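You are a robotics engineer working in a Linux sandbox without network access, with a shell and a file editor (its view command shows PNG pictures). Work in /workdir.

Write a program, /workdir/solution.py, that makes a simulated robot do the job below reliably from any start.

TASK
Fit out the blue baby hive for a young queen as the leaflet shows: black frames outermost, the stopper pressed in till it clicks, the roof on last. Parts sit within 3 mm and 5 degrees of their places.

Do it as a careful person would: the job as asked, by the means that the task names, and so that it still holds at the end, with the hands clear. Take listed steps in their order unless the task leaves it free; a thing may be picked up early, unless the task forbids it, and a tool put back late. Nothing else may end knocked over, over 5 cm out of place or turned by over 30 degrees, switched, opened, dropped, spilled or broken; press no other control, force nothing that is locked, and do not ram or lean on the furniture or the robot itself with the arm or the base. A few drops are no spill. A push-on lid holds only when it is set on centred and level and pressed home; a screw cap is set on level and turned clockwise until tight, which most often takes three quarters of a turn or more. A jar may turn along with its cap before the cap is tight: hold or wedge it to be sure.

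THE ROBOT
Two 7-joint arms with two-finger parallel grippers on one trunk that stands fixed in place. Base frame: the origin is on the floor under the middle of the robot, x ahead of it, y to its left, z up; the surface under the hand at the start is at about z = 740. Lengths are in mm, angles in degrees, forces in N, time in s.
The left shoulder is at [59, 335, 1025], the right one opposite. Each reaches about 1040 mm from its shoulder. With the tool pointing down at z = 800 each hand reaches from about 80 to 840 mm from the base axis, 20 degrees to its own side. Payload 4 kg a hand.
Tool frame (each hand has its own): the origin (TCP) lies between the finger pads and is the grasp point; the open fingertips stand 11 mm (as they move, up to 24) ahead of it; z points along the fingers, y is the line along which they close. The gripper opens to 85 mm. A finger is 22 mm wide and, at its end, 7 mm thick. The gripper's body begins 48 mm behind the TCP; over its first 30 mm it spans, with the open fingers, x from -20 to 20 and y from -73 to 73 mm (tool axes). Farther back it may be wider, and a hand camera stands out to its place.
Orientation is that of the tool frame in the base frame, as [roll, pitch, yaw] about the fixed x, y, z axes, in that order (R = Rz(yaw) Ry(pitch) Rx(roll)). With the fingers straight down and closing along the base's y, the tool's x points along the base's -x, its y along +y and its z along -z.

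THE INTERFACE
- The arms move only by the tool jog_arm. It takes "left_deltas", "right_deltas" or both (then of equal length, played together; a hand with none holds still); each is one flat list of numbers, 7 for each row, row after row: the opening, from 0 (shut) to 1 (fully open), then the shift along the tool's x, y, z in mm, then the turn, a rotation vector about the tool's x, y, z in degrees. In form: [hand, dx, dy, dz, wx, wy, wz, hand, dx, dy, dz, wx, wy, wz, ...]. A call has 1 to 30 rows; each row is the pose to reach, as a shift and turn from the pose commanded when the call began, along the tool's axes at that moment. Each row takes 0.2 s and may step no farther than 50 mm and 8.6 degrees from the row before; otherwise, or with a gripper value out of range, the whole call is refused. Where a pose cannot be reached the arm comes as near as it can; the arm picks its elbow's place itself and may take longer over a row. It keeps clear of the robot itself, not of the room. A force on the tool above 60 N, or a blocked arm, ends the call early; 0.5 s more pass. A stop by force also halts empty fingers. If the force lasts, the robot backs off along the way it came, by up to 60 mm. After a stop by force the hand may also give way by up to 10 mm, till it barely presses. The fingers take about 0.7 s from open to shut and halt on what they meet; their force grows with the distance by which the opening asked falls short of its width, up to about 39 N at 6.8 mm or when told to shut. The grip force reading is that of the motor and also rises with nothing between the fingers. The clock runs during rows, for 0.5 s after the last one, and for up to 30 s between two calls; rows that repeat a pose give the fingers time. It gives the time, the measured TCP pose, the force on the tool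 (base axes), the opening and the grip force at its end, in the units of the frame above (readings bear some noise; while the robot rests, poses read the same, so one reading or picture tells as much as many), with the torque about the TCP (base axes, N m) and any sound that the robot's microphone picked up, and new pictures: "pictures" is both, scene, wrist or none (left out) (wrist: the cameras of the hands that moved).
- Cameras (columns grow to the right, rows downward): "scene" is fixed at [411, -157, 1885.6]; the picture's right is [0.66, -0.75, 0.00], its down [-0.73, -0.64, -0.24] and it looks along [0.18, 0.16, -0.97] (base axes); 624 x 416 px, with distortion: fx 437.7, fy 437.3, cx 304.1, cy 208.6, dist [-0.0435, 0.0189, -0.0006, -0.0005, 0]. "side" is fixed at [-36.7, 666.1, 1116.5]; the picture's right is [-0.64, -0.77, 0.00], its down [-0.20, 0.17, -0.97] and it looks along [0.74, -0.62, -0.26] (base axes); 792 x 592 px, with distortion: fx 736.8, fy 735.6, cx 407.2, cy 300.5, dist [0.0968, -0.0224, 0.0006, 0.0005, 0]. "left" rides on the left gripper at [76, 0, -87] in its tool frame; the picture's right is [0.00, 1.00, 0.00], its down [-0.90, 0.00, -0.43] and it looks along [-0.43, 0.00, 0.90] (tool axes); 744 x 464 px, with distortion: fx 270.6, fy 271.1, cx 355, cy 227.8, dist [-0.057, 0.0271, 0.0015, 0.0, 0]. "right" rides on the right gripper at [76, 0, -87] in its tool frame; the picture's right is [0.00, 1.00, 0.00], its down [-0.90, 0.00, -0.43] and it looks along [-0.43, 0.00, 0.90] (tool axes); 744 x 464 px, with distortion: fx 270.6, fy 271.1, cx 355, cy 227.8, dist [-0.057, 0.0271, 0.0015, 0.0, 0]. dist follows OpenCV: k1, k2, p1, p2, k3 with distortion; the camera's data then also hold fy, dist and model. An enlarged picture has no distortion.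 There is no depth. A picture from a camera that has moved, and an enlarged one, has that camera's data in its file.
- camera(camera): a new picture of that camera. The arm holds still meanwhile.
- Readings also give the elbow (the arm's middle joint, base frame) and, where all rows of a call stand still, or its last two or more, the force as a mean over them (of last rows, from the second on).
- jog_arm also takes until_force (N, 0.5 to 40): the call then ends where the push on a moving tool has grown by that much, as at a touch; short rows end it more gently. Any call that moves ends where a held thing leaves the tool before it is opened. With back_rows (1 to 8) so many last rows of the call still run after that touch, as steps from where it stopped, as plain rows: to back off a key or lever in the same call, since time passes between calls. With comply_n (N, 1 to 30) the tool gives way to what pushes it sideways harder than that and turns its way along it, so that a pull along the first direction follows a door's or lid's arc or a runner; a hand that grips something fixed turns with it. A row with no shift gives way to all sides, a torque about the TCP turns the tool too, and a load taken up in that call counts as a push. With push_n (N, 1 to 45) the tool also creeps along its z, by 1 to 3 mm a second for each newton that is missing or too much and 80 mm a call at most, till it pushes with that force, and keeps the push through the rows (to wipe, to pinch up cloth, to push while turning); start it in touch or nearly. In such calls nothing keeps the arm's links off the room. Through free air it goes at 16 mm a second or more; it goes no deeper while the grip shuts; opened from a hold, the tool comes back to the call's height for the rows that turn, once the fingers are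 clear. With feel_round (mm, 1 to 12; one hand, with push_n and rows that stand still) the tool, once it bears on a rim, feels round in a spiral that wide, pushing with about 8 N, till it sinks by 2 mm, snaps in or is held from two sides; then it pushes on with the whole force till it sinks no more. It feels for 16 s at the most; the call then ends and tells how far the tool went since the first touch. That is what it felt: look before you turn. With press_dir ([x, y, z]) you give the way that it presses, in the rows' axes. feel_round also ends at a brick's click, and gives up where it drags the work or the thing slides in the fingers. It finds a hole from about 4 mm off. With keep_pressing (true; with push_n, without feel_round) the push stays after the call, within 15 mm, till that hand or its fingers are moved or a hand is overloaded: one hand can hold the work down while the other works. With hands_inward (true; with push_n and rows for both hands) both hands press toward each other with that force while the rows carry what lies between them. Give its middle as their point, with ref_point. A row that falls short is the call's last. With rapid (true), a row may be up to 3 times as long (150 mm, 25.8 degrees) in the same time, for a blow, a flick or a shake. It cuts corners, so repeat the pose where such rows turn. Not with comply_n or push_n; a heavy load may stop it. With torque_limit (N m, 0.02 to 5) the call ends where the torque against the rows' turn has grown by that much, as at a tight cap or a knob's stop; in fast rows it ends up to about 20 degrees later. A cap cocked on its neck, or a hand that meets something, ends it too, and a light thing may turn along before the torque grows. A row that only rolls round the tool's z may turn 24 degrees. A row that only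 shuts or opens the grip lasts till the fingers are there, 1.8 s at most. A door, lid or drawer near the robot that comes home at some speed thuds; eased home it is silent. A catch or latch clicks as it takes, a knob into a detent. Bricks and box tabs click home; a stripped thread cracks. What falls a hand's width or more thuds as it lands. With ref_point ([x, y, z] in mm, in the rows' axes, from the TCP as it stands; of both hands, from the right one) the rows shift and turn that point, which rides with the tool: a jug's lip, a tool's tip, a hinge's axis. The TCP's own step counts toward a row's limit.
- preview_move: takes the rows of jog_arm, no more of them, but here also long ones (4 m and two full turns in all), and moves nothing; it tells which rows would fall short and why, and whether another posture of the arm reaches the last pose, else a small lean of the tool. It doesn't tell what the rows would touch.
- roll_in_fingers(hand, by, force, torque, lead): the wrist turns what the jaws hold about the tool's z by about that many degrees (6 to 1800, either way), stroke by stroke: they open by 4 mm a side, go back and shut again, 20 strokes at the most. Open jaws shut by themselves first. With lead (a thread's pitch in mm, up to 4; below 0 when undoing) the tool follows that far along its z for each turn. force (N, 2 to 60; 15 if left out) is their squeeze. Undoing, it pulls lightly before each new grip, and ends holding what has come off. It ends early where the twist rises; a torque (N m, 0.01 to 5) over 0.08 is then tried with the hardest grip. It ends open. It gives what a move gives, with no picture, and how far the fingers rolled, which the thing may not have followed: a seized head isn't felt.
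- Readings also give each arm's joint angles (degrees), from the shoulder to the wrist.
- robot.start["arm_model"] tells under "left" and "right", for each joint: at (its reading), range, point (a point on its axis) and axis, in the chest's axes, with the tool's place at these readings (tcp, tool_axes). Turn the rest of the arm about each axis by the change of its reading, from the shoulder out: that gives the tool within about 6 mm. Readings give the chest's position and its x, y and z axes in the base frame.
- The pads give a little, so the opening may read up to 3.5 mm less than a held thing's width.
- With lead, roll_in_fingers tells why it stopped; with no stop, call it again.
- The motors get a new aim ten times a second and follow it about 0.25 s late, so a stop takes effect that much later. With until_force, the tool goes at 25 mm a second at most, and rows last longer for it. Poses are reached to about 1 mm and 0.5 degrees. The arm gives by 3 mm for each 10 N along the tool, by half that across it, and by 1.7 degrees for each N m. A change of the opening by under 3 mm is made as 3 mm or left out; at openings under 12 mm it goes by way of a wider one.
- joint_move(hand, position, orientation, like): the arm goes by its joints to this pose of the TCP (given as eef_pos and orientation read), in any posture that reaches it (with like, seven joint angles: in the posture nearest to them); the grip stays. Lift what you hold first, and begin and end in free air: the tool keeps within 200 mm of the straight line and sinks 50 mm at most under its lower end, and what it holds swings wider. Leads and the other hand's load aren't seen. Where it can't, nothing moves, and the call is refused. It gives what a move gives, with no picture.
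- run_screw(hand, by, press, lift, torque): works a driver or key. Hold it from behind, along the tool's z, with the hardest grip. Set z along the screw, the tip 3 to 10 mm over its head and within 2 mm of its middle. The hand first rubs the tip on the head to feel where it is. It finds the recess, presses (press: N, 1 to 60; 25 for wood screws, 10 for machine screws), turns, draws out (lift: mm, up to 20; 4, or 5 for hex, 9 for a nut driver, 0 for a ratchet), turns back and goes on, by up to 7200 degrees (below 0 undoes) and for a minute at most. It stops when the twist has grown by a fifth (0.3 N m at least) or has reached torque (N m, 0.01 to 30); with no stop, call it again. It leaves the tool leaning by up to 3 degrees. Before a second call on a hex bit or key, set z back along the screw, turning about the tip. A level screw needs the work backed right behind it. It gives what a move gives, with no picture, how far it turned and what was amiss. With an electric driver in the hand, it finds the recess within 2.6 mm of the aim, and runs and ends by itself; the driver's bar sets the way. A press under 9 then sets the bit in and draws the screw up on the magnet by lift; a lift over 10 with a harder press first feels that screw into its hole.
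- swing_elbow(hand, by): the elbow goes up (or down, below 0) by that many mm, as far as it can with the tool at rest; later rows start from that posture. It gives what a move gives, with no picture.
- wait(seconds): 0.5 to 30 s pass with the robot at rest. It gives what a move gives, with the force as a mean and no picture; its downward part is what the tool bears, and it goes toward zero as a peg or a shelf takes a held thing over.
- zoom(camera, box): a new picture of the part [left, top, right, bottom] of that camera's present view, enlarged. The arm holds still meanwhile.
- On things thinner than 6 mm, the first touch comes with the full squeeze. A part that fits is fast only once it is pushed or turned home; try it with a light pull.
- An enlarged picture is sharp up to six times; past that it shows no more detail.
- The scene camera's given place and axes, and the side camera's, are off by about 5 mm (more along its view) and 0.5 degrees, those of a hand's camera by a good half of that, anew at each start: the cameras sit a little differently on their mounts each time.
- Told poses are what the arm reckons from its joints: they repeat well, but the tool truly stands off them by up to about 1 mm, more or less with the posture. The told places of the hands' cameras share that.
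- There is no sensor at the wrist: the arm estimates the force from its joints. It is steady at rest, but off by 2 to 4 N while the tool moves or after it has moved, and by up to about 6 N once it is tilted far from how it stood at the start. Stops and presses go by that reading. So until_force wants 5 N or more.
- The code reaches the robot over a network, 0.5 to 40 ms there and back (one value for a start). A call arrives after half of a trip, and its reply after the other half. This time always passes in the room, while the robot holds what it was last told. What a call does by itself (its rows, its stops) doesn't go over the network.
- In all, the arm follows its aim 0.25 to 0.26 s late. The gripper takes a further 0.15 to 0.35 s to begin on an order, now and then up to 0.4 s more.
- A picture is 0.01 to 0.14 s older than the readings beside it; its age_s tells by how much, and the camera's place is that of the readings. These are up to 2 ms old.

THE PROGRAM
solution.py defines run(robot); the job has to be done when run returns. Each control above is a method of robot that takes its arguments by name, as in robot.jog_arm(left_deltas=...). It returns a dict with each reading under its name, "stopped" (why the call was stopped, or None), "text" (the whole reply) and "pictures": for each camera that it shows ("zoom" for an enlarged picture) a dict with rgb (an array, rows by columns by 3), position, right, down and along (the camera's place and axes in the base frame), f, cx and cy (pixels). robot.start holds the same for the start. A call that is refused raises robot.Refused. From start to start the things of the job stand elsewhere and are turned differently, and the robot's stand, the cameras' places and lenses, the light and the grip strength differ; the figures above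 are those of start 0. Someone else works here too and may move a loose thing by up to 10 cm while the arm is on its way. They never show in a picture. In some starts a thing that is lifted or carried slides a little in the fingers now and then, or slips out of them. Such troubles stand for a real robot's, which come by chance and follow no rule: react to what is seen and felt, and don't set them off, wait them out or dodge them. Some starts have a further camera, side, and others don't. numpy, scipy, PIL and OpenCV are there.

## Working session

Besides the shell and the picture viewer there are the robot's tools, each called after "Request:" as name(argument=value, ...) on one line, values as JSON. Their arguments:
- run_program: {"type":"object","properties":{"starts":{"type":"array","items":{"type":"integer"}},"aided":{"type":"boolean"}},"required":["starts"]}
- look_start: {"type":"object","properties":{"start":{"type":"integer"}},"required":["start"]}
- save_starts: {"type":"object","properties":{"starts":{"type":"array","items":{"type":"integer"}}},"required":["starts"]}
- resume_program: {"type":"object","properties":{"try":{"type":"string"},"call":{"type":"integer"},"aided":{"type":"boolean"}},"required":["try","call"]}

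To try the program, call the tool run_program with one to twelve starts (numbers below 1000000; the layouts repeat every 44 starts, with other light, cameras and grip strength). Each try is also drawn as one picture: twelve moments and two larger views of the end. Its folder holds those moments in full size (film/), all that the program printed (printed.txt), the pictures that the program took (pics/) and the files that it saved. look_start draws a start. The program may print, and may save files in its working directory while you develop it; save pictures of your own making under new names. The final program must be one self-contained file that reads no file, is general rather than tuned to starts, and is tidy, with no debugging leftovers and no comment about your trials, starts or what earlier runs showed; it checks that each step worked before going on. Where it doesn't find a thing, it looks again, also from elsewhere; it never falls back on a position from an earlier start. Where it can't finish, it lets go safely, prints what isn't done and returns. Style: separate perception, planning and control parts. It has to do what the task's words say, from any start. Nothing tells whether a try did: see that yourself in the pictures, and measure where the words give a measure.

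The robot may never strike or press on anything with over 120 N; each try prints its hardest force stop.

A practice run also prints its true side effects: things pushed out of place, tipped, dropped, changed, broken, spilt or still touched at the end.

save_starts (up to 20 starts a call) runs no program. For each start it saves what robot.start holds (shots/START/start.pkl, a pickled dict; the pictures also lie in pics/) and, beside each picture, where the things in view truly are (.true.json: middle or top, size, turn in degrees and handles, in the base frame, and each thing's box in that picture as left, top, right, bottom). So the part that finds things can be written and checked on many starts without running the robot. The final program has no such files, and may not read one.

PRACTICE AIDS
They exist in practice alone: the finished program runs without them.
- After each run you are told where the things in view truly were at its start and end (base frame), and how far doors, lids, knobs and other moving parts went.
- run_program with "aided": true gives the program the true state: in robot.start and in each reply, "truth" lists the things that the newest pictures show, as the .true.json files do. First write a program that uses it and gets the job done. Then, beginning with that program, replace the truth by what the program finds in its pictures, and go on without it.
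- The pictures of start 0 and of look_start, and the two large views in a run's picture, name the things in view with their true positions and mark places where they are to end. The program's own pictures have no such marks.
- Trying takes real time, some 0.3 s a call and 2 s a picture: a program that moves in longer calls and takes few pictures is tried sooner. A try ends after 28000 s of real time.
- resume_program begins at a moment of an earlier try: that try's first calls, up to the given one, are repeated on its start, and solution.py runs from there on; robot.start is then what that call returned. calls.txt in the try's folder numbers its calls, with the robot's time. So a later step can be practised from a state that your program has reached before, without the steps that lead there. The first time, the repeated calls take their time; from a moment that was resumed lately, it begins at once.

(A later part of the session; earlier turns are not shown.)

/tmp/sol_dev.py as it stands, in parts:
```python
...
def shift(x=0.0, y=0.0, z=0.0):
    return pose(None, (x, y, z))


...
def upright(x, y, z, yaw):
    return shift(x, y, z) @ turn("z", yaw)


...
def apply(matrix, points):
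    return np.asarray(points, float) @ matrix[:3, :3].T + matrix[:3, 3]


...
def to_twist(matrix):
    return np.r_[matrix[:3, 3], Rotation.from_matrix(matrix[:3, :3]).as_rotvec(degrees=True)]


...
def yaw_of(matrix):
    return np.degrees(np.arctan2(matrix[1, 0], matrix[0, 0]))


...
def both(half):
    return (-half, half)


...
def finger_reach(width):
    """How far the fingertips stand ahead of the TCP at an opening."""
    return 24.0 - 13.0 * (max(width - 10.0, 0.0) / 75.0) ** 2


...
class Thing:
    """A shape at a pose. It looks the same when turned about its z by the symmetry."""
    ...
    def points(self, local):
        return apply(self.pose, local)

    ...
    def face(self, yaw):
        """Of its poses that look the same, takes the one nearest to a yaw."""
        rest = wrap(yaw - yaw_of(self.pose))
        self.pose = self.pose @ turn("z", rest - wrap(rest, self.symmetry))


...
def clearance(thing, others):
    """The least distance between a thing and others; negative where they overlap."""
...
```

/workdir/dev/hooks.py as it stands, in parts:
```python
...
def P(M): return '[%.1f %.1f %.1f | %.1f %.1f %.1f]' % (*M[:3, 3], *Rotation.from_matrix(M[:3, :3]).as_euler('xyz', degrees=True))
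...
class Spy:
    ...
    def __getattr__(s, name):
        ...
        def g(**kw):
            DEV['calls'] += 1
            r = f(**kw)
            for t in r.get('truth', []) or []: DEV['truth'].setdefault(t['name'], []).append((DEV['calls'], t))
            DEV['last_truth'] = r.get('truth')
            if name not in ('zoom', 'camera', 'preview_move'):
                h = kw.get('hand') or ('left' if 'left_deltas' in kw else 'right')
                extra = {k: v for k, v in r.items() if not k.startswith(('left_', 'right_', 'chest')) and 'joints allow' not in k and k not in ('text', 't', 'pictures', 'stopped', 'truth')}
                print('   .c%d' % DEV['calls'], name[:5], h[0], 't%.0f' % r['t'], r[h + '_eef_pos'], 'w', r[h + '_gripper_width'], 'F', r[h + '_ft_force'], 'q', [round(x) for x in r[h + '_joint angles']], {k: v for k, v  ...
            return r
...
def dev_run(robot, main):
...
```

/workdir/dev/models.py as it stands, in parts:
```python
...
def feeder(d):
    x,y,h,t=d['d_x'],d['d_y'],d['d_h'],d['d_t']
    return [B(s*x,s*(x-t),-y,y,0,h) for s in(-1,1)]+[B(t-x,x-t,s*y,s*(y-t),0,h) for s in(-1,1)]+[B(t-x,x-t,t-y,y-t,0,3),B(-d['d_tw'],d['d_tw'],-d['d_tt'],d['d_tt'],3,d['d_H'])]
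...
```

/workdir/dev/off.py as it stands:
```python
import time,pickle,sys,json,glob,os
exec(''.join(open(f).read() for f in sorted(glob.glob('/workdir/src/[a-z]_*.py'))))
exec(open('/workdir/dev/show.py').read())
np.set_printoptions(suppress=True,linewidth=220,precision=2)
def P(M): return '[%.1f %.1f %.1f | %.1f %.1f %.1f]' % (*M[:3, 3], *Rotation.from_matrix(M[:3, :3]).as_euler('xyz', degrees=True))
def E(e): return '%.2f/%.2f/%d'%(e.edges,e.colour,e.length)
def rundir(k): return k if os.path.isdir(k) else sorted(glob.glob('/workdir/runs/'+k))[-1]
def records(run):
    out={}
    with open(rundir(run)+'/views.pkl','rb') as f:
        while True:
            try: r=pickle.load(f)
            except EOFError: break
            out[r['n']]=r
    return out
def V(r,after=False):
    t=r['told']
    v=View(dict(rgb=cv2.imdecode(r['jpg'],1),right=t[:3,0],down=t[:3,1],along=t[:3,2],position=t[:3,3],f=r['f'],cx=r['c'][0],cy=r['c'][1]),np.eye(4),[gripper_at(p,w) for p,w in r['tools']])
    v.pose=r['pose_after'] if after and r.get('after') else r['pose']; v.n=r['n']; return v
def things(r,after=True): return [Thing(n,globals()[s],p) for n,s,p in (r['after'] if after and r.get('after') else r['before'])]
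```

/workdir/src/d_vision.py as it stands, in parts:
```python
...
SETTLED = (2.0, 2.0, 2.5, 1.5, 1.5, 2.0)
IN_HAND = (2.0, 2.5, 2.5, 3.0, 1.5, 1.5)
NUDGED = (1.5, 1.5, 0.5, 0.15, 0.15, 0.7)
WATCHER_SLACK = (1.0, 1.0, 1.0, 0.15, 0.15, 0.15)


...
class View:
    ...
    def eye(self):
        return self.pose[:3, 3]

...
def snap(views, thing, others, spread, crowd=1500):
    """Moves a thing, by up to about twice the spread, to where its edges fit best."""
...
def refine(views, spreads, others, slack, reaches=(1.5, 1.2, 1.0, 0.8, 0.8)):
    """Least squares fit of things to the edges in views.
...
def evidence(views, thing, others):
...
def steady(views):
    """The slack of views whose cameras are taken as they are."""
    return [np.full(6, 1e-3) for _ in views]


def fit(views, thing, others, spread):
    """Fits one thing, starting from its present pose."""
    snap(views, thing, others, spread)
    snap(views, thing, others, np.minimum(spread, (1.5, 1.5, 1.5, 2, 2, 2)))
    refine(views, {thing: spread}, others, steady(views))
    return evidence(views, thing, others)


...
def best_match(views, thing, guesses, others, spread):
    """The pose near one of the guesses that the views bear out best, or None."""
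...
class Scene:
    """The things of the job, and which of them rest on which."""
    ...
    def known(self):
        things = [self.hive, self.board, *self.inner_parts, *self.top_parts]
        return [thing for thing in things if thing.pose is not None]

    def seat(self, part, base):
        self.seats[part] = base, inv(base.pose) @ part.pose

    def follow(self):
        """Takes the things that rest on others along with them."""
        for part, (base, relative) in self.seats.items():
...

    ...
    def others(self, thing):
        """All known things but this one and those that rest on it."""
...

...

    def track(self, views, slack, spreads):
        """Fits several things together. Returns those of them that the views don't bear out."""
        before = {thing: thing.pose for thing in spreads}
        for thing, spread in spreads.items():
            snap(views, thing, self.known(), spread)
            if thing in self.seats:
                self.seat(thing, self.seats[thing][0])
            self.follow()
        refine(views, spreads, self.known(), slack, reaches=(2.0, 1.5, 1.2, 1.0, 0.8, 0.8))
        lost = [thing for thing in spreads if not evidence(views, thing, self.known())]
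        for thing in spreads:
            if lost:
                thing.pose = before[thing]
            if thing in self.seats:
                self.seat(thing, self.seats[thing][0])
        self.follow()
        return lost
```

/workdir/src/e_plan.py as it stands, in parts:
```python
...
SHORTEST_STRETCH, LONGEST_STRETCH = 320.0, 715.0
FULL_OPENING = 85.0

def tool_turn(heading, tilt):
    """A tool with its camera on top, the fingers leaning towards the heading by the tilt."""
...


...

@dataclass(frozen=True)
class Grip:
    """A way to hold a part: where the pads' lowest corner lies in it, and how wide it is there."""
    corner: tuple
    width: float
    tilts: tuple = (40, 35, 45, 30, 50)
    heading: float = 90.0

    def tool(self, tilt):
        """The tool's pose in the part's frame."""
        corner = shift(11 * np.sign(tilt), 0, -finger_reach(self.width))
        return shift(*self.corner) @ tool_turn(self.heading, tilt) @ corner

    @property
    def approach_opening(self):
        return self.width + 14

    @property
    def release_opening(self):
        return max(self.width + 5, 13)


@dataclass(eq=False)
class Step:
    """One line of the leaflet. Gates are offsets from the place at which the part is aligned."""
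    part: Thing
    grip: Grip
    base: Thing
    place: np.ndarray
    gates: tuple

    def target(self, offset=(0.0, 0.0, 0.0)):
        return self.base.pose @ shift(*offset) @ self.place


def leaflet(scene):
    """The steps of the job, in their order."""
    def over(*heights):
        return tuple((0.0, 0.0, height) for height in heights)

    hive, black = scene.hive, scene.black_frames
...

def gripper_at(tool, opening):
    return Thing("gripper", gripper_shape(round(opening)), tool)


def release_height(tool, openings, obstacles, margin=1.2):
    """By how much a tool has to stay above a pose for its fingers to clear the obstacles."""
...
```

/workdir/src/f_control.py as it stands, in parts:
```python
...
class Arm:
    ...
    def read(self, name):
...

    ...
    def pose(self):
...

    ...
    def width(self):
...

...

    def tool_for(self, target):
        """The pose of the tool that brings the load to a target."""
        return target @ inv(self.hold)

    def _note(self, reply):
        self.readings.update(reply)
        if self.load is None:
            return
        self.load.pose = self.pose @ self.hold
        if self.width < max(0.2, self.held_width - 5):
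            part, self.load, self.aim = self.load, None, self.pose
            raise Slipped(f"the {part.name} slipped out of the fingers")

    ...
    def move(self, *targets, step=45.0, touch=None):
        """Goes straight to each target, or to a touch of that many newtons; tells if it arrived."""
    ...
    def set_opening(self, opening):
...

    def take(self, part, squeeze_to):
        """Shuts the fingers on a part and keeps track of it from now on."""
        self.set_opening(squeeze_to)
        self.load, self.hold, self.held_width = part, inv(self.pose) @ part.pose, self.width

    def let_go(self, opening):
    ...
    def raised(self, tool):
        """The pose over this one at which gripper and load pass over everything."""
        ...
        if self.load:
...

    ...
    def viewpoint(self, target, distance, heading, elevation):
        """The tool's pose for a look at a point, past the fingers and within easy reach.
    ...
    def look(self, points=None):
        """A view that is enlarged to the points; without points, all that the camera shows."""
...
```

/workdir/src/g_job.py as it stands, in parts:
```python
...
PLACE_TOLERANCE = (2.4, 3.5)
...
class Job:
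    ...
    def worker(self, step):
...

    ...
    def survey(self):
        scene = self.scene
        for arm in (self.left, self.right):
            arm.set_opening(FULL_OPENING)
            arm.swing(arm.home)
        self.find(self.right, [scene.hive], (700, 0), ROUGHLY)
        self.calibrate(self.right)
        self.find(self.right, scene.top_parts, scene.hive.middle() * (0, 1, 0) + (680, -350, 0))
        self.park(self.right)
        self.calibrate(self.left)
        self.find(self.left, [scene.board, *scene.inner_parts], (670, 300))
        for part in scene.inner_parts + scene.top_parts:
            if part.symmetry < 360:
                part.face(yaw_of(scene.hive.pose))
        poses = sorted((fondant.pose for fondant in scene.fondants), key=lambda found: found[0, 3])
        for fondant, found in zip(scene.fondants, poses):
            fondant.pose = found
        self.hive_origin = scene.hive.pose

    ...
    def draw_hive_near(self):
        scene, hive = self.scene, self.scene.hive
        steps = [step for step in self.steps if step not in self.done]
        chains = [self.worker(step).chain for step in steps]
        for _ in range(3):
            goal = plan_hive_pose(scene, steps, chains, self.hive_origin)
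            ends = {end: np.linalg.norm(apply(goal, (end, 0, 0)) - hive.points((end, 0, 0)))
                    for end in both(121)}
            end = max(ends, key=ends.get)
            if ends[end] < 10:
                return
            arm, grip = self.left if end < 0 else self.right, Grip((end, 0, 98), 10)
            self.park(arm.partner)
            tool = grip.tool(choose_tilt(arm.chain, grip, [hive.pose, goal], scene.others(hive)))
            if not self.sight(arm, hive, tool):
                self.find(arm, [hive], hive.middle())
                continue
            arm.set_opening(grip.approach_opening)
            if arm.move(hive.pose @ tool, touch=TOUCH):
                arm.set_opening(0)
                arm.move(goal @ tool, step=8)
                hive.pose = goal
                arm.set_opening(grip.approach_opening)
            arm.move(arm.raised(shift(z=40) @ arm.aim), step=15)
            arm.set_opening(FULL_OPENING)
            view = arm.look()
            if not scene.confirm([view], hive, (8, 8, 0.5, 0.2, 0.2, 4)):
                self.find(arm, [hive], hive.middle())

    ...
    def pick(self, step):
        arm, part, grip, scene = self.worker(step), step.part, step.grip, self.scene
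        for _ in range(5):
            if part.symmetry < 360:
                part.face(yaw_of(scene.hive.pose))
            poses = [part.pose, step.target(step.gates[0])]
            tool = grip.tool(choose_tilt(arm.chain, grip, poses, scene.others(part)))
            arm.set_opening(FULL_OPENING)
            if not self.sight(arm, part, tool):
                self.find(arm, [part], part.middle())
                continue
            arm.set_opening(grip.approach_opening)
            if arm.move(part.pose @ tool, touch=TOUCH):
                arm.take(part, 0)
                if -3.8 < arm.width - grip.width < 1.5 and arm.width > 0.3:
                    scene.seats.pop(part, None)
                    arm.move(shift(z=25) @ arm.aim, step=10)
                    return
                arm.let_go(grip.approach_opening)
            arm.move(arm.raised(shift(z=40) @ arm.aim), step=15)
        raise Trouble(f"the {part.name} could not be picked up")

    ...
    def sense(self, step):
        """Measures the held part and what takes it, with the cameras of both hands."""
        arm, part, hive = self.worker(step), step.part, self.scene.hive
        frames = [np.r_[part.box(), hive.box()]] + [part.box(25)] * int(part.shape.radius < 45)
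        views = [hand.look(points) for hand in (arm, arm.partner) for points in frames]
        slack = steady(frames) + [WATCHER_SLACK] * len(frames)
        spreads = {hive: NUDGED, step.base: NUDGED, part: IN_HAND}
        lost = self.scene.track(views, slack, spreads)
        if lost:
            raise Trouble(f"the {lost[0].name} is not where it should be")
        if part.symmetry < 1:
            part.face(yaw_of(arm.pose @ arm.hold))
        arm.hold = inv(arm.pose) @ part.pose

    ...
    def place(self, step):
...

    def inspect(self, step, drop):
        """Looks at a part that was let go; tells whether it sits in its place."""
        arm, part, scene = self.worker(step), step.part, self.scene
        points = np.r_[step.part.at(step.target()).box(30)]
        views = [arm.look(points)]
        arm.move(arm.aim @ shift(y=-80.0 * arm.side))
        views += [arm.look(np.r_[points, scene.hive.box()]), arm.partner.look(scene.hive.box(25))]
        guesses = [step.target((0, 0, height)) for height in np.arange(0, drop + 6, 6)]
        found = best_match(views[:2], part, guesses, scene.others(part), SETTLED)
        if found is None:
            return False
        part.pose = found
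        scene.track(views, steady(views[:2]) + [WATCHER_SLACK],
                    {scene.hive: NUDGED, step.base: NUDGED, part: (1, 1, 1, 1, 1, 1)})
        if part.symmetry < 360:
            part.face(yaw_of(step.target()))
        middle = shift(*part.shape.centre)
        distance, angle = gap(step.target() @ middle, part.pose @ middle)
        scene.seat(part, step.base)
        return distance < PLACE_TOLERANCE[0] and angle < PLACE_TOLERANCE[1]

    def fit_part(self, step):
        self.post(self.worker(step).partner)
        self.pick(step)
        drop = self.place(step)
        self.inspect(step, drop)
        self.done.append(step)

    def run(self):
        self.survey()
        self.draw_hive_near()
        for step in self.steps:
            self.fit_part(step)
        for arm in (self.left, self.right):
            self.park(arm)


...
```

View /workdir/m.png

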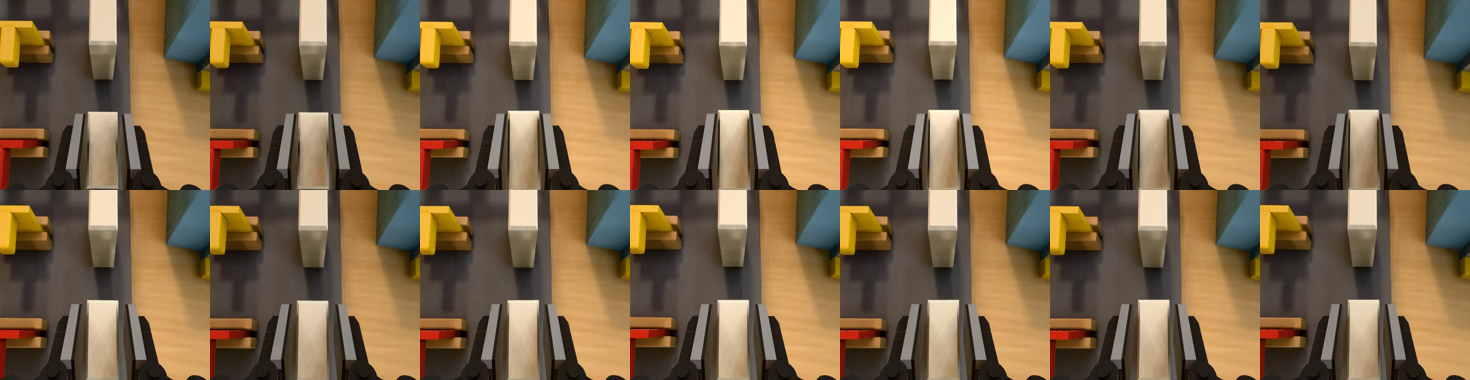

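```bash
cd /workdir && python3 - <<'E'
import re
def sub(f,a,b,n=1):
    s=open(f).read(); assert s.count(a)>=1,(f,a); open(f,'w').write(s.replace(a,b) if n==0 else s.replace(a,b,n))
v='src/d_vision.py'
sub(v,'''def fit(views, thing, others, spread):
    """Fits one thing, starting from its present pose."""
    snap(views, thing, others, spread)
    snap(views, thing, others, np.minimum(spread, (1.5, 1.5, 1.5, 2, 2, 2)))
    refine(views, {thing: spread}, others, steady(views))
    return evidence(views, thing, others)
''','''def fit(views, thing, others, *spreads):
    """Fits one thing at its present pose and within each spread round it; keeps the best."""
    start, trials = thing.pose, []
    for spread in (None, *spreads):
        thing.pose = start
        if spread is not None:
            snap(views, thing, others, spread)
            snap(views, thing, others, np.minimum(spread, (1.5, 1.5, 1.5, 2, 2, 2)))
        refine(views, {thing: spreads[0] if spread is None else spread}, others, steady(views))
        trials.append((evidence(views, thing, others), thing.pose))
    proof, thing.pose = max(trials, key=lambda trial: trial[0].score)
    return proof
''')
s=open(v).read(); i=s.index('    def track(self')
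s=s[:i]+'''    def track(self, views, slack, spreads):
        """Fits the hive and further things together; returns those that the views don't bear out.

        spreads gives for each thing, the hive first, how far it may usually and at most be off.
        """
        before = {thing: thing.pose for thing in spreads}
        for thing, ranges in spreads.items():
            fit(views, thing, self.known(), *ranges)
            if thing is self.hive:
                refine(views, {thing: ranges[0]}, self.known(), slack, reaches=(3.0, 2.5, 2.0, 1.5, 1.0))
            if thing in self.seats:
                self.seat(thing, self.seats[thing][0])
            self.follow()
        usual = {thing: ranges[0] for thing, ranges in spreads.items()}
        refine(views, usual, self.known(), slack)
        lost = [thing for thing in spreads if not evidence(views, thing, self.known())]
        for thing in spreads:
            if lost:
                thing.pose = before[thing]
            if thing in self.seats:
                self.seat(thing, self.seats[thing][0])
        self.follow()
        return lost
'''
s=s.replace('''IN_HAND = (2.0, 2.5, 2.5, 3.0, 1.5, 1.5)
NUDGED = (1.5, 1.5, 0.5, 0.15, 0.15, 0.7)
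''','''NUDGED = (1.5, 1.5, 0.5, 0.15, 0.15, 0.7)
SHOVED = (8.0, 8.0, 0.5, 0.15, 0.15, 4.0)
''')
open(v,'w').write(s)

p='src/e_plan.py'
sub(p,'FULL_OPENING = 85.0','FULL_OPENING = 85.3')
s=open(p).read(); i=s.index('@dataclass(frozen=True)\nclass Grip'); j=s.index('def gripper_at')
s=s[:i]+'''@dataclass(frozen=True)
class Grip:
    """A way to hold a part: where the pads' lowest corner lies in it, and how wide it is there.

    The jaws are asked for the opening shut_to, which for a soft part lies little under its width.
    """
    corner: tuple
    width: float
    tilts: tuple = (40, 35, 45, 30, 50)
    heading: float = 90.0
    shut_to: float = 0.0

    def tool(self, tilt):
        """The tool's pose in the part's frame."""
        corner = shift(11 * np.sign(tilt), 0, -finger_reach(self.width))
        return shift(*self.corner) @ tool_turn(self.heading, tilt) @ corner

    @property
    def across(self):
        """The line in the part along which the jaws close."""
        return tool_turn(self.heading, 0)[:3, 1]

    @property
    def approach_opening(self):
        return self.width + 14

    @property
    def release_opening(self):
        return max(self.width + 5, 13)

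    def centred(self, hold):
        """A part's pose in the tool, squared up and centred as the jaws do it."""
        level = Rotation.from_rotvec(np.cross(hold[:3, :3] @ self.across, (0, 1, 0))).as_matrix()
        rotation = level @ hold[:3, :3]
        return pose(rotation, apply(hold, self.corner) * (1, 0, 1) - rotation @ self.corner)

    def play(self, slide, swing):
        """The spread of a held part that may slide between the pads and swing about their line."""
        across = abs(self.across)
        return np.r_[0.8 * across + slide * (1 - across), swing * across + 0.8 * (1 - across)]


@dataclass(eq=False)
class Step:
    """One line of the leaflet. Gates are offsets from the place at which the part is aligned."""
    part: Thing
    grip: Grip
    base: Thing
    place: np.ndarray
    gates: tuple

    def target(self, offset=(0.0, 0.0, 0.0)):
        return self.base.pose @ shift(*offset) @ self.place


def leaflet(scene):
    """The steps of the job, in their order."""
    def over(*heights):
        return tuple((0.0, 0.0, height) for height in heights)

    hive, black = scene.hive, scene.black_frames
    steps = [Step(scene.excluder, Grip((0, 0, 80), 4), hive, shift(74.2, 0, 10), over(130, 111)),
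             Step(scene.feeder, Grip((-1, 0, 83), 6, (35, 40, 30, 45, 50), 0), hive,
                  shift(99.5, 0, 10), over(130, 111, 56))]
    steps += [Step(fondant, Grip((0, 0, 60), 21, shut_to=19.3), scene.feeder, shift(0, y, 3), over(127, 73))
              for fondant, y in zip(scene.fondants, (22, -22))]
    steps += [Step(frame, Grip((0, 0, 74), 18), hive, shift(x, 0, 20), over(120, 26))
              for frame, x in zip([black[0], *scene.comb_frames, black[1]], NOTCH_X)]
    steps += [Step(slide, Grip((0, -23, 35), 12), hive, shift(x, -65.3, 11),
                   ((0, -12, 129), (0, -4, 42), (0, 0, 36)))
              for slide, x in zip((scene.entrance, scene.vent), both(GUIDE_X))]
    return steps + [
        Step(scene.cover, Grip((0, 0, 7.5), 16, (35, 30, 40, 25, 45)), hive, shift(z=106), over(34, 15)),
        Step(scene.stopper, Grip((0, 0, 8), 32, (30, 25, 35, 40, 45)), scene.cover,
             upright(FEED_HOLE_X, 0, 0, 35), over(34, 12)),
        Step(scene.roof, Grip((0, 0, 41.5), 18, (10, 20, 30, 40, 50, 60), 180), hive,
             shift(z=ROOF_Z), over(140 - ROOF_Z, 121 - ROOF_Z))]


'''+s[j:]
open(p,'w').write(s)

c='src/f_control.py'
sub(c,'''        if self.width < max(0.2, self.held_width - 5):
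''','''        if not self.holds(self.held_width):
''')
sub(c,'''    def tool_for(''','''    def holds(self, width):
        """Whether the jaws press on something of about that width."""
        return self.read("gripper_force") > 1.2 and max(0.3, width - 4) < self.width < width + 2

    def tool_for(''')
sub(c,'''    def take(self, part, squeeze_to):
        """Shuts the fingers on a part and keeps track of it from now on."""
        self.set_opening(squeeze_to)
        self.load, self.hold, self.held_width = part, inv(self.pose) @ part.pose, self.width
''','''    def take(self, part, grip):
        """Shuts the fingers on a part and keeps track of it; tells whether they caught it."""
        self.set_opening(grip.shut_to)
        if self.holds(grip.width):
            self.load, self.held_width = part, grip.width
            self.hold = grip.centred(inv(self.pose) @ part.pose)
        return self.load is part
''')

g='src/g_job.py'
sub(g,'''            if part.symmetry < 360:
                part.face(yaw_of(scene.hive.pose))
            poses = [part''','''            if part.symmetry < 360:
                part.face(yaw_of(step.target()))
            poses = [part''')
sub(g,'''                arm.take(part, 0)
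                if -3.8 < arm.width - grip.width < 1.5 and arm.width > 0.3:
''','''                if arm.take(part, grip):
''')
sub(g,'''        spreads = {hive: NUDGED, step.base: NUDGED, part: IN_HAND}
''','''        part.pose = arm.pose @ step.grip.centred(arm.hold)
        spreads = {hive: [NUDGED, SHOVED], step.base: [NUDGED, SHOVED],
                   part: [step.grip.play(2, 2), step.grip.play(6, 8)]}
''')
sub(g,'(8, 8, 0.5, 0.2, 0.2, 4)','SHOVED')
s=open(g).read(); i=s.index('    def inspect('); j=s.index('    def fit_part(')
s=s[:i]+'''    def inspect(self, step, drop):
        """Looks at a part that was let go; tells whether it sits in its place."""
        arm, part, scene = self.worker(step), step.part, self.scene
        placed = part.at(step.target())
        top = placed.points(part.shape.centre * (1, 1, 0) + part.shape.high * UP)
        heading = yaw_of(placed.pose) + step.grip.heading
        middle = arm.raised(arm.viewpoint(top, 200, heading, 15))
        views = []
        for aside in both(40 * arm.side):
            arm.move(arm.raised(arm.aim), middle @ shift(y=aside))
            views.append(arm.look(np.r_[placed.box(20), scene.hive.box()]))
        views.append(arm.partner.look(scene.hive.box(25)))
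        slack = steady(views[:2]) + [WATCHER_SLACK]
        part.pose = placed.pose
        spreads = {scene.hive: [NUDGED, SHOVED], step.base: [NUDGED, SHOVED]}
        if scene.track(views, slack, spreads):
            return False
        guesses = [step.target((0, 0, height)) for height in np.arange(0, drop + 6, 6)]
        found = best_match(views, part, guesses, scene.others(part), SETTLED)
        if found is None:
            return False
        part.pose = found
        if part.symmetry < 360:
            part.face(yaw_of(step.target()))
        middle = shift(*part.shape.centre)
        distance, angle = gap(step.target() @ middle, part.pose @ middle)
        scene.seat(part, step.base)
        return distance < PLACE_TOLERANCE[0] and angle < PLACE_TOLERANCE[1]

'''+s[j:]
s=s.replace('''        for step in self.steps:
            self.fit_part(step)''','''        for step in self.steps[len(self.done):]:
            self.fit_part(step)''')
open(g,'w').write(s)
sub('dev/hooks.py',"'w', r[h + '_gripper_width'],","'w', r[h + '_gripper_width'], r[h + '_gripper_force'],")
E
cat > dev/build.py <<'E'
"""python3 dev/build.py [extra.py ...] [RUN:CALL] : concatenates src + dev hooks into solution.py; 'final' for no hooks"""
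import sys,glob
src=''.join(open(f).read() for f in sorted(glob.glob('/workdir/src/[a-z]_*.py')))
if sys.argv[1:]!=['final']:
    for f in ['hooks.py']+sys.argv[1:]:
        if ':' in f:
            run,call=f.split(':'); d=sorted(glob.glob('/workdir/runs/'+run+'*'))[-1]
            src+='\n\nSTATE = '+open(f'{d}/state_{call}.txt').read()+f'\nDEV["calls"] = {call}\n'+open('/workdir/dev/resume.py').read()
        else: src+='\n\n'+open('/workdir/dev/'+f).read()
open('/workdir/solution.py','w').write(src)
compile(src,'solution.py','exec'); print(len(src.splitlines()),'lines')
E
cat > dev/resume.py <<'E'
def restore(robot):
    start = dict(robot.start); start.update(STATE['start'])
    start['pictures'] = {h: dict(l, rgb=np.zeros((464, 744, 3), np.uint8)) for h, l in STATE['lens'].items()}
    if 'left_eef_pos' not in start:
        start = {**robot.wait(seconds=0.5), **start}
    robot.start = start
    s = Job(robot); sc = s.scene; allt = [sc.hive, sc.board, *sc.inner_parts, *sc.top_parts]
    for t, p in zip(allt, STATE['poses']): t.pose = None if p is None else np.array(p)
    for p, b, r in STATE['seats']: sc.seats[allt[p]] = allt[b], np.array(r)
    s.done = [s.steps[i] for i in STATE['done']]; s.hive_origin = np.array(STATE['origin'])
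    for a, (m, aim, o, cam) in zip((s.left, s.right), STATE['arms']): a.mount, a.aim, a.opening, a.camera = np.array(m), np.array(aim), o, np.array(cam)
    return s
def resumed(robot):
    s = restore(robot); s.survey = lambda: None; s.draw_hive_near = lambda: None
    globals().get('experiment', Job.run)(s)
def run(robot): dev_run(robot, resumed)
E
cat > dev/t5.py <<'E'
exec(open('/workdir/dev/off.py').read())
H=Thing('h',HIVE,np.eye(4)); obs=[H,Thing('e',EXCLUDER,shift(74.2,0,10))]
sc=Scene(); st=leaflet(sc); g=st[1].grip
print([(t,release_height(st[1].place@g.tool(t),(g.width,g.release_opening),obs),round(float(clearance(gripper_at(st[1].place@g.tool(t),13),obs)),1),round(float(clearance(gripper_at(g.tool(t),20),[Thing('f',FEEDER,np.eye(4))])),1)) for t in (20,30,35,40,45,50,55)])
R=records('009*')
for a,b in ((31,32),(33,34),(37,38)):
    vs=[V(R[a]),V(R[b])]; th=things(R[a],False); sc=Scene(); d={t.name:t for t in th}
    sc.hive.pose=d['hive'].pose; sc.excluder.pose=d['queen excluder'].pose
    g=Grip((0,0,84),22.4); T=R[a]['tools'][0][0]; sc.feeder.pose=T@g.centred(inv(T)@d['feeder'].pose)
    t=time.time(); l=sc.track(vs,steady(vs[:1])+[WATCHER_SLACK],{sc.hive:[NUDGED,SHOVED],sc.feeder:[g.play(2,2),g.play(6,8)]})
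    print(l,P(inv(inv(T)@sc.feeder.pose)),[E(evidence([v],sc.feeder,sc.known())) for v in vs],to_twist(inv(R[b]['pose'])@vs[1].pose),time.time()-t)
E
python3 dev/t5.py
```

```text
[(20, np.float64(17.0), -3.2, 7.0), (30, np.float64(14.0), -1.5, 7.0), (35, np.float64(12.0), -0.5, 7.0), (40, np.float64(10.0), 0.7, 7.0), (45, np.float64(0.0), 2.0, 7.0), (50, np.float64(0.0), 3.4, 7.0), (55, np.float64(0.0), 2.1, 7.0)]
[] [-0.7 -7.4 109.6 | 179.1 -39.9 90.4] ['0.93/0.87/580', '0.65/0.88/872'] [ 0.8  -0.7  -1.47 -0.05  0.05  0.14] 0.8602979183197021
[] [-0.8 -7.2 109.8 | 179.1 -39.7 90.4] ['0.94/0.87/567', '0.71/0.94/847'] [ 0.64 -0.36 -1.39 -0.02  0.07  0.11] 0.7766356468200684
[] [-0.7 -7.2 109.4 | 179.3 -39.7 90.3] ['0.93/0.89/555', '0.88/0.97/592'] [ 0.59 -1.35 -1.68 -0.06  0.05  0.16] 0.7866473197937012
```

```bash
cd /workdir && sed -i 's/Grip((-1, 0, 83), 6, (35, 40, 30, 45, 50), 0)/Grip((-4, 0, 84), 6, (40, 45, 35, 50), 0)/' src/e_plan.py && python3 dev/t5.py | head -1 && python3 dev/build.py trace.py
```

```text
[(20, np.float64(15.0), -0.2, 7.0), (30, np.float64(0.0), 1.5, 7.0), (35, np.float64(0.0), 2.5, 7.0), (40, np.float64(0.0), 3.7, 7.0), (45, np.float64(0.0), 4.6, 7.0), (50, np.float64(0.0), 3.1, 7.0), (55, np.float64(0.0), 1.2, 7.0)]
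1633 lines
```

Request:
run_program(starts=[1,3], aided=true)

```text
start 1: the program ran to its end; ended at 266 s after 146 calls; force stops 0; side effects: hive fondant1 is still touched; picture: runs/011_start1/film.png
truly, at the start (base frame, mm): baby hive middle [679.0, -5.0, 797.0], turned -96.0 degrees; queen excluder middle [584.0, 338.0, 796.0], turned -89.0 degrees; feeder middle [582.0, 407.0, 796.0], turned -89.0 degrees; fondant block middle [627.0, 186.0, 784.0], turned -89.0 degrees; entrance slide middle [619.0, 267.0, 774.0], turned -89.0 degrees; fondant block middle [557.0, 184.0, 784.0], turned -89.0 degrees; vent slide middle [549.0, 266.0, 774.0], turned -89.0 degrees; foundation frame middle [741.0, 348.0, 800.0], turned -89.0 degrees; comb frame middle [740.0, 398.0, 800.0], turned -89.0 degrees; comb frame middle [744.0, 248.0, 800.0], turned -89.0 degrees; comb frame middle [745.0, 198.0, 800.0], turned -89.0 degrees; foundation frame middle [743.0, 298.0, 800.0], turned -89.0 degrees; inner cover middle [608.0, -340.0, 759.0], turned -93.0 degrees; hive roof middle [765.0, -374.0, 777.0], turned -93.0 degrees; feed hole stopper middle [599.0, -490.0, 757.0], turned -93.0 degrees; comb board middle [665.0, 297.0, 787.0], turned -89.0 degrees
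truly, at the end (base frame, mm): baby hive middle [672.0, -14.0, 797.0], turned -96.0 degrees; queen excluder middle [675.0, -89.0, 798.0], turned -96.0 degrees; feeder middle [674.0, -114.0, 798.0], turned -96.0 degrees; fondant block middle [627.0, 186.0, 784.0], turned -89.0 degrees; entrance slide middle [619.0, 267.0, 774.0], turned -89.0 degrees; fondant block middle [557.0, 184.0, 784.0], turned -89.0 degrees; vent slide middle [549.0, 266.0, 774.0], turned -89.0 degrees; foundation frame middle [741.0, 348.0, 800.0], turned -89.0 degrees; comb frame middle [740.0, 398.0, 800.0], turned -89.0 degrees; comb frame middle [744.0, 248.0, 800.0], turned -89.0 degrees; comb frame middle [745.0, 198.0, 800.0], turned -89.0 degrees; foundation frame middle [743.0, 298.0, 800.0], turned -89.0 degrees; inner cover middle [608.0, -340.0, 759.0], turned -93.0 degrees; hive roof middle [765.0, -374.0, 777.0], turned -93.0 degrees; feed hole stopper middle [599.0, -490.0, 757.0], turned -93.0 degrees; comb board middle [665.0, 297.0, 787.0], turned -89.0 degrees
Traceback (most recent call last):
  File "solution.py", line 1182, in move
    ran = self._play(path, **({"until_force": touch} if touch else {}))
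  File "solution.py", line 1171, in _play
    self._note(reply)
    ~~~~~~~~~~^^^^^^^
  File "solution.py", line 1161, in _note
    raise Slipped(f"the {part.name} slipped out of the fingers")
<run_path>.Slipped: the fondant block slipped out of the fingers

start 3: the program ran to its end; ended at 357 s after 238 calls; force stops 0; side effects: hive fondant0 is still touched; picture: runs/011_start3/film.png
truly, at the start (base frame, mm): baby hive middle [729.0, -22.0, 797.0], turned -102.0 degrees; queen excluder middle [601.0, 327.0, 796.0], turned -89.0 degrees; feeder middle [600.0, 396.0, 796.0], turned -89.0 degrees; fondant block middle [645.0, 174.0, 784.0], turned -89.0 degrees; entrance slide middle [636.0, 256.0, 774.0], turned -89.0 degrees; fondant block middle [575.0, 173.0, 784.0], turned -89.0 degrees; vent slide middle [566.0, 255.0, 774.0], turned -89.0 degrees; foundation frame middle [759.0, 337.0, 800.0], turned -89.0 degrees; comb frame middle [758.0, 387.0, 800.0], turned -89.0 degrees; comb frame middle [761.0, 237.0, 800.0], turned -89.0 degrees; comb frame middle [762.0, 187.0, 800.0], turned -89.0 degrees; foundation frame middle [760.0, 287.0, 800.0], turned -89.0 degrees; inner cover middle [618.0, -352.0, 759.0], turned -94.0 degrees; hive roof middle [774.0, -387.0, 777.0], turned -94.0 degrees; feed hole stopper middle [609.0, -502.0, 757.0], turned -94.0 degrees; comb board middle [682.0, 285.0, 787.0], turned -89.0 degrees
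truly, at the end (base frame, mm): baby hive middle [691.0, -24.0, 797.0], turned -98.0 degrees; queen excluder middle [691.0, -99.0, 798.0], turned -98.0 degrees; feeder middle [688.0, -124.0, 798.0], turned -98.0 degrees; fondant block middle [666.0, -122.0, 862.0], turned -98.0 degrees; entrance slide middle [636.0, 256.0, 774.0], turned -89.0 degrees; fondant block middle [711.0, -127.0, 790.0], turned -96.0 degrees; vent slide middle [566.0, 255.0, 774.0], turned -89.0 degrees; foundation frame middle [759.0, 337.0, 800.0], turned -89.0 degrees; comb frame middle [758.0, 387.0, 800.0], turned -89.0 degrees; comb frame middle [761.0, 237.0, 800.0], turned -89.0 degrees; comb frame middle [762.0, 187.0, 800.0], turned -89.0 degrees; foundation frame middle [760.0, 287.0, 800.0], turned -89.0 degrees; inner cover middle [618.0, -352.0, 759.0], turned -94.0 degrees; hive roof middle [774.0, -387.0, 777.0], turned -94.0 degrees; feed hole stopper middle [609.0, -502.0, 757.0], turned -94.0 degrees; roof board middle [705.0, -382.0, 744.0], turned -94.0 degrees
Traceback (most recent call last):
  File "solution.py", line 1455, in align
    self.sense(step)
    ~~~~~~~~~~^^^^^^
  File "solution.py", line 1610, in g
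    r = f(s, *a, **k)
  File "solution.py", line 1447, in sense
    raise Trouble(f"the {lost[0].name} is not where it should be")
<run_path>.Trouble: the feeder is not where it should be
! inspect failed queen excluder [-0.39  0.34 -0.63  0.07  0.31  0.13]
```

```bash
cd /workdir; sed -n '/====== fondant/,$p' runs/011_start1/log.txt | cut -c1-200 | head -14;  sed -n '/====== queen/,$p' runs/011_start3/log.txt | grep -v '^   \.' | cut -c1-280 | head -60
```

```text
c135 v47 ====== fondant block
   .c136 jog_a l t246 [641.4, -28.8, 979.1] w 85.2 0.2 F [1.1, 2.1, -0.8] q [-5, 75, -99, 52, 59, 81, 44]   
   .c137 joint l t254 [553.2, 104.3, 956.2] w 85.2 0.0 F [1.7, -0.1, 1.1] q [-5, 37, -64, 112, 88, 59, -107]   
   .c138 jog_a l t256 [552.8, 104.3, 895.6] w 85.2 0.1 F [2.1, -0.4, 1.3] q [-1, 44, -58, 117, 99, 59, -118]   
c139 v48 confirm fondant block True [557.2 183.9 749.9 | 0.0 0.7 -88.6] 0.98/1.00/180
   .c140 jog_a l t257 [550.3, 183.1, 896.0] w 85.2 0.0 F [2.1, 0.4, 2.7] q [-13, 40, -60, 125, 104, 53, -117]   
   .c141 jog_a l t258 [550.3, 182.8, 895.7] w 85.2 0.0 F [2.0, 0.4, 2.8] q [-13, 40, -60, 124, 104, 53, -117]   
c142 v49 confirm fondant block True [557.2 183.9 749.8 | -0.0 -0.2 -88.5] 0.89/1.00/220
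   .c143 jog_a l t260 [550.3, 182.8, 895.7] w 34.8 0.0 F [2.0, 0.5, 2.9] q [-13, 40, -60, 124, 104, 53, -117]   
   .c144 jog_a l t263 [549.9, 183.8, 834.5] w 34.8 0.0 F [0.3, 0.1, 0.4] q [-10, 50, -55, 128, 117, 58, -129] {'until_force': 6.0}  
   .c145 jog_a l t266 [550.1, 183.7, 835.8] w 18.0 24.7 F [0.7, -0.6, 3.4] q [-10, 50, -55, 128, 118, 58, -129]   
   .c146 jog_a l t266 [549.9, 184.1, 838.9] w 19.2 0.5 F [0.8, 0.0, -0.8] q [-11, 49, -55, 128, 117, 58, -128]  stopped in row 2 (left hand): the held thing left the tool; the commanded pose is now th
Traceback (most recent call last):
  File "solution.py", line 1598, in dev_run
c66 v19 ====== queen excluder
c71 v20 confirm queen excluder True [600.5 328.1 748.5 | -0.0 1.5 -88.8] 0.97/0.72/252
c74 v21 confirm queen excluder True [600.5 328.0 748.3 | -0.1 1.4 -88.8] 1.00/1.00/216
c83 v23 track [('hive', ['0.90/0.89/2312', '0.87/0.96/3276']), ('queen excluder', ['0.92/0.73/108', '0.88/0.83/537'])] slack [-0.55 -0.59  0.02  0.09 -0.07  0.01] 
c83 v23   sense queen excluder [ -1.11   0.93 130.37   0.19   0.25   0.05] hive [701.7 -25.2 740.3 | -0.0 0.2 -98.3] hold [-0.8 -7.4 105.5 | 179.5 -40.1 90.3]
c87 v25 track [('hive', ['0.90/0.87/2440', '0.87/0.96/3092']), ('queen excluder', ['0.89/0.78/114', '0.89/0.81/531'])] slack [-0.44 -0.36  0.04  0.15 -0.11  0.01] 
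c87 v25   sense queen excluder [ -0.86   0.6  110.62   0.18   0.29   0.11] hive [701.7 -24.9 740.4 | -0.0 0.3 -98.3] hold [-0.5 -7.6 105.5 | 179.4 -40.1 90.4]
c90 v27 track [('hive', ['0.86/0.97/2632', '0.80/0.95/2828']), ('queen excluder', ['0.79/0.65/111', '0.95/0.41/93'])] slack [-0.46 -0.95 -0.03  0.11 -0.11 -0.01] 
c90 v27   sense queen excluder [ 0.1  -0.52 -0.03  0.01 -0.22  0.12] hive [701.9 -24.9 740.6 | 0.0 0.2 -98.3] hold [-0.6 -7.3 105.6 | 179.6 -40.1 90.1]
c98 v30 track [('hive', ['0.87/0.80/4224', '0.84/0.80/4152', '0.86/0.95/2928'])] slack [-1.31 -2.32 -0.53 -0.08  0.02 -0.02] 
c98 v30 inspect queen excluder False drop 0.0 [-0.39  0.34 -0.63  0.07  0.31  0.13]
! inspect failed queen excluder [-0.39  0.34 -0.63  0.07  0.31  0.13]
c98 v30 ====== feeder
c102 v31 confirm feeder True [600.0 396.4 748.2 | 0.4 0.0 -88.5] 0.96/0.75/425
c105 v32 confirm feeder True [599.3 397.0 748.8 | 0.1 0.5 -88.7] 0.90/0.63/802
c114 v34 track [('hive', ['0.00/1.00/0', '0.85/0.96/2944']), ('feeder', ['0.47/0.84/372', '0.78/0.99/962'])] slack [ 0.41 -0.35  0.18 -0.02 -0.04 -0.04] 
c114 v34   sense feeder [ -2.09   0.28 125.84  -0.15   0.65  -0.13] hive [702.5 -26.3 739.1 | -0.0 0.1 -98.3] hold [-15.9 -1.6 113.2 | -180.0 -50.7 0.0]
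c118 v36 track [('hive', ['0.00/1.00/0', '0.86/0.95/3116']), ('feeder', ['0.49/0.83/352', '0.92/0.99/972'])] slack [ 0.27 -0.06 -0.03 -0.01 -0.05 -0.05] 
c118 v36   sense feeder [ -0.85  -0.08 110.52  -0.03   0.47  -0.18] hive [702.1 -26.4 739.1 | -0.1 0.1 -98.3] hold [-16.2 -1.3 113.3 | 179.8 -51.1 0.3]
c121 v38 track [('hive', ['0.77/0.50/232', '0.87/0.97/2936']), ('feeder', ['0.64/0.86/302', '0.90/0.98/747'])] slack [-0.71 -0.07  1.02  0.04 -0.05 -0.01] 
c121 v38   sense feeder [ 1.92 -1.65 56.09 -0.35 -0.79 -0.05] hive [702.0 -25.0 738.6 | -0.1 0.2 -98.3] hold [-15.4 0.1 113.9 | -179.8 -50.3 -0.1]
c124 v40 track [('hive', ['0.71/1.00/232', '0.87/0.97/2948']), ('feeder', ['0.65/0.88/320', '0.90/0.96/750'])] slack [-0.36  0.07  1.22  0.05 -0.05  0.  ] 
c124 v40   sense feeder [ 0.51 -0.3  56.49 -0.04 -0.    0.05] hive [702.3 -25.1 738.5 | -0.1 0.2 -98.3] hold [-15.6 -0.4 113.9 | -179.7 -50.3 -0.3]
c127 v42 track [('hive', ['0.71/0.85/572', '0.84/0.97/2888']), ('feeder', ['0.73/0.77/352', '0.41/0.11/162'])] slack [-0.12 -0.28  0.74  0.02 -0.02  0.  ] 
c127 v42   sense feeder [-0.47 -1.46  2.2  -0.27 -0.    0.29] hive [702.4 -25.7 739.0 | -0.0 0.1 -98.4] hold [-15.3 0.7 111.3 | -179.4 -50.4 -0.8]
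c131 v44 track [('hive', ['0.73/0.83/552', '0.86/0.97/2872']), ('feeder', ['0.54/0.77/360', '0.78/0.86/215'])] slack [-0.18  0.1   1.07  0.02 -0.03  0.01] 
c131 v44   sense feeder [-2.82  0.99  5.43 -0.13  2.81 -0.11] hive [702.5 -25.7 738.6 | -0.0 0.1 -98.3] hold [-18.1 -1.1 114.3 | -179.0 -53.1 -1.3]
c134 v46 track [('hive', ['0.73/0.92/556', '0.86/0.97/2884']), ('feeder', ['0.63/0.81/297', '0.75/0.75/277'])] slack [-0.08 -0.13  0.91  0.   -0.03  0.01] 
c134 v46   sense feeder [ 0.77  0.32  8.62  0.45 -1.36 -0.  ] hive [702.5 -25.8 738.8 | -0.0 0.1 -98.4] hold [-17.0 -0.4 113.9 | -179.7 -51.8 -0.6]
c137 v48 track [('hive', ['0.75/0.90/552', '0.85/0.97/2876']), ('feeder', ['0.60/0.79/300', '0.76/0.86/260'])] slack [-0.34 -0.02  0.7   0.   -0.02  0.02] 
c137 v48   sense feeder [-0.31  0.38  8.23 -0.09  0.13  0.14] hive [702.3 -25.8 738.8 | -0.0 0.1 -98.4] hold [-17.2 -0.4 113.9 | -179.5 -52.1 -0.8]
c140 v50 track [('hive', ['0.72/0.91/576', '0.85/0.97/2876']), ('feeder', ['0.77/0.85/335', '0.46/0.00/185'])] slack [-0.11 -0.19  0.75  0.01 -0.03  0.  ] 
c140 v50   sense feeder [-0.07 -1.79  1.93 -0.24 -0.63  0.2 ] hive [702.5 -25.8 738.9 | -0.0 0.1 -98.4] hold [-15.9 0.6 111.5 | -179.3 -51.4 -1.0]
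c144 v52 track [('hive', ['0.74/0.89/544', '0.84/0.97/2876']), ('feeder', ['0.39/0.84/387', '0.73/0.86/230'])] slack [-0.23  0.02  1.16  0.02 -0.03  0.02] 
c144 v52   sense feeder [ 0.24  1.5   5.94 -0.2   0.2   0.19] hive [702.5 -25.5 738.5 | -0.0 0.1 -98.4] hold [-16.5 -1.2 114.6 | -179.3 -51.7 -1.0]
c147 v54 track [('hive', ['0.72/0.91/552', '0.85/0.97/2872']), ('feeder', ['0.62/0.79/297', '0.74/0.86/260'])] slack [-0.07 -0.11  0.91  0.01 -0.01  0.  ] 
c147 v54   sense feeder [-0.2  -0.72  8.66  0.09  0.32  0.12] hive [702.6 -25.8 738.8 | -0.0 0.1 -98.4] hold [-17.2 -0.2 114.0 | -179.6 -51.8 -0.7]
c150 v56 track [('hive', ['0.72/0.89/572', '0.85/0.97/2892']), ('feeder', ['0.77/0.83/340', '0.47/0.00/182'])] slack [-0.32 -0.18  0.78  0.02 -0.03  0.  ] 
c150 v56   sense feeder [ 0.02 -0.86  2.02 -0.19 -0.62  0.22] hive [702.3 -25.6 738.9 | -0.0 0.1 -98.4] hold [-15.3 1.1 111.5 | -179.4 -51.3 -1.0]
c154 v58 track [('hive', ['0.72/0.95/552', '0.85/0.97/2864']), ('feeder', ['0.67/0.78/322', '0.62/0.86/207'])] slack [-0.07  0.15  1.09  0.   -0.01  0.02] 
c154 v58   sense feeder [-1.37  0.89  5.38 -0.29  2.1   0.13] hive [702.6 -25.8 738.4 | -0.0 0.1 -98.4] hold [-18.2 -1.0 114.3 | -179.0 -53.5 -1.2]
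c157 v60 track [('hive', ['0.73/0.82/556', '0.86/0.97/2872']), ('feeder', ['0.50/0.87/392', '0.77/0.88/277'])] slack [-0.05 -0.02  1.05 -0.   -0.01  0.02] 
c157 v60   sense feeder [ 0.55  0.49  7.92  0.35 -1.12  0.1 ] hive [702.7 -25.9 738.5 | -0.0 0.1 -98.4] hold [-17.1 -1.0 114.2 | -179.6 -52.3 -0.7]
c160 v62 track [('hive', ['0.73/0.90/544', '0.85/0.97/2872']), ('feeder', ['0.62/0.79/282', '0.77/1.00/252'])] slack [-0.26 -0.1   1.18  0.01 -0.03  0.02] 
c160 v62   sense feeder [ 0.76 -0.48  7.85  0.11 -0.36  0.19] hive [702.5 -25.5 738.6 | -0.0 0.1 -98.4] hold [-16.6 -0.2 114.2 | -179.7 -52.2 -0.7]
c163 v64 track [('hive', ['0.73/0.95/576', '0.86/0.97/2868']), ('feeder', ['0.60/0.80/330', '0.42/0.52/77'])] slack [ 0.15  0.11  1.02  0.01 -0.02  0.01] 
c163 v64   sense feeder [-0.75 -0.92 -1.13 -0.59  0.7  -0.02] hive [702.7 -26.0 738.5 | -0.0 0.1 -98.4] hold [-17.7 -1.3 114.6 | -178.5 -52.6 -1.3]
c171 v67 track [('hive', ['0.80/0.93/1924', '0.79/0.83/2064', '0.86/0.97/3788'])] slack [-1.51 -1.84 -0.31 -0.03  0.01 -0.09] 
c171 v67 inspect feeder True drop 0.0 [ 0.06 -0.48  0.02 -0.03  0.13 -0.42]
c171 v67 ====== fondant block
c175 v68 confirm fondant block True [573.6 172.8 749.9 | 0.0 0.6 -88.8] 0.99/1.00/174
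c178 v69 confirm fondant block True [573.5 172.9 749.2 | -0.2 0.1 -88.8] 0.93/1.00/220
c188 v73 track [('hive', ['0.66/0.76/2000', '0.73/0.56/1432', '0.86/0.96/3904', '0.85/0.98/3196']), ('feeder', ['0.62/0.65/215', '0.52/0.71/215', '0.60/1.00/170', '0.58/1.00/170']), ('fondant block', ['0.92/0.97/138', '0.87/0.99/138', '0.85/1.00/294', '0.86/1.00/294'])] slack [-0
c188 v73   sense fondant block [ -0.92   1.3  126.45   0.95   0.07   0.1 ] hive [701.3 -26.9 740.6 | -0.1 0.1 -98.4] hold [-2.1 -7.1 85.4 | 179.7 -39.5 90.3]
c194 v77 track [('hive', ['0.82/0.89/2160', '0.82/0.70/1152', '0.84/0.97/3032', '0.83/0.96/2700']), ('feeder', ['0.87/0.85/337', '0.88/0.85/337', '0.53/0.75/147', '0.46/0.95/147']), ('fondant block', ['0.98/0.92/108', '0.97/0.92/108', '0.88/0.93/146', '0.87/0.93/146'])] slack [-0
c194 v77   sense fondant block [ 0.48  0.4  73.17  0.01 -0.18  0.14] hive [701.8 -25.2 740.4 | -0.1 0.2 -98.3] hold [-0.8 -7.2 85.5 | 180.0 -39.7 90.2]
c199 v81 track [('hive', ['0.74/0.88/1880', '0.72/0.80/1036', '0.77/0.87/2360', '0.76/0.87/2180']), ('feeder', ['0.84/0.83/360', '0.83/0.83/360', '0.51/0.01/210', '0.44/0.01/210']), ('fondant block', ['0.89/1.00/138', '0.91/1.00/138', '0.61/0.65/42', '0.77/0.71/42'])] slack [ 0.2
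c199 v81   sense fondant block [ 1.31  3.71 42.88  3.21  0.35 -0.01] hive [701.4 -26.9 740.7 | -0.0 0.3 -98.3] hold [-2.2 -6.0 85.6 | 179.3 -36.3 90.4]
c207 v84 track [('hive', ['0.88/0.87/3648', '0.89/0.91/3060', '0.85/0.95/2172']), ('feeder', ['0.68/0.57/800', '0.83/0.87/555', '0.00/1.00/0'])] slack [-0.98 -1.47 -0.68  0.04 -0.04  0.  ] 
c207 v84 inspect fondant block True drop 43.0 [-1.43 -1.15 -0.09 -1.72  1.07  2.73]
```

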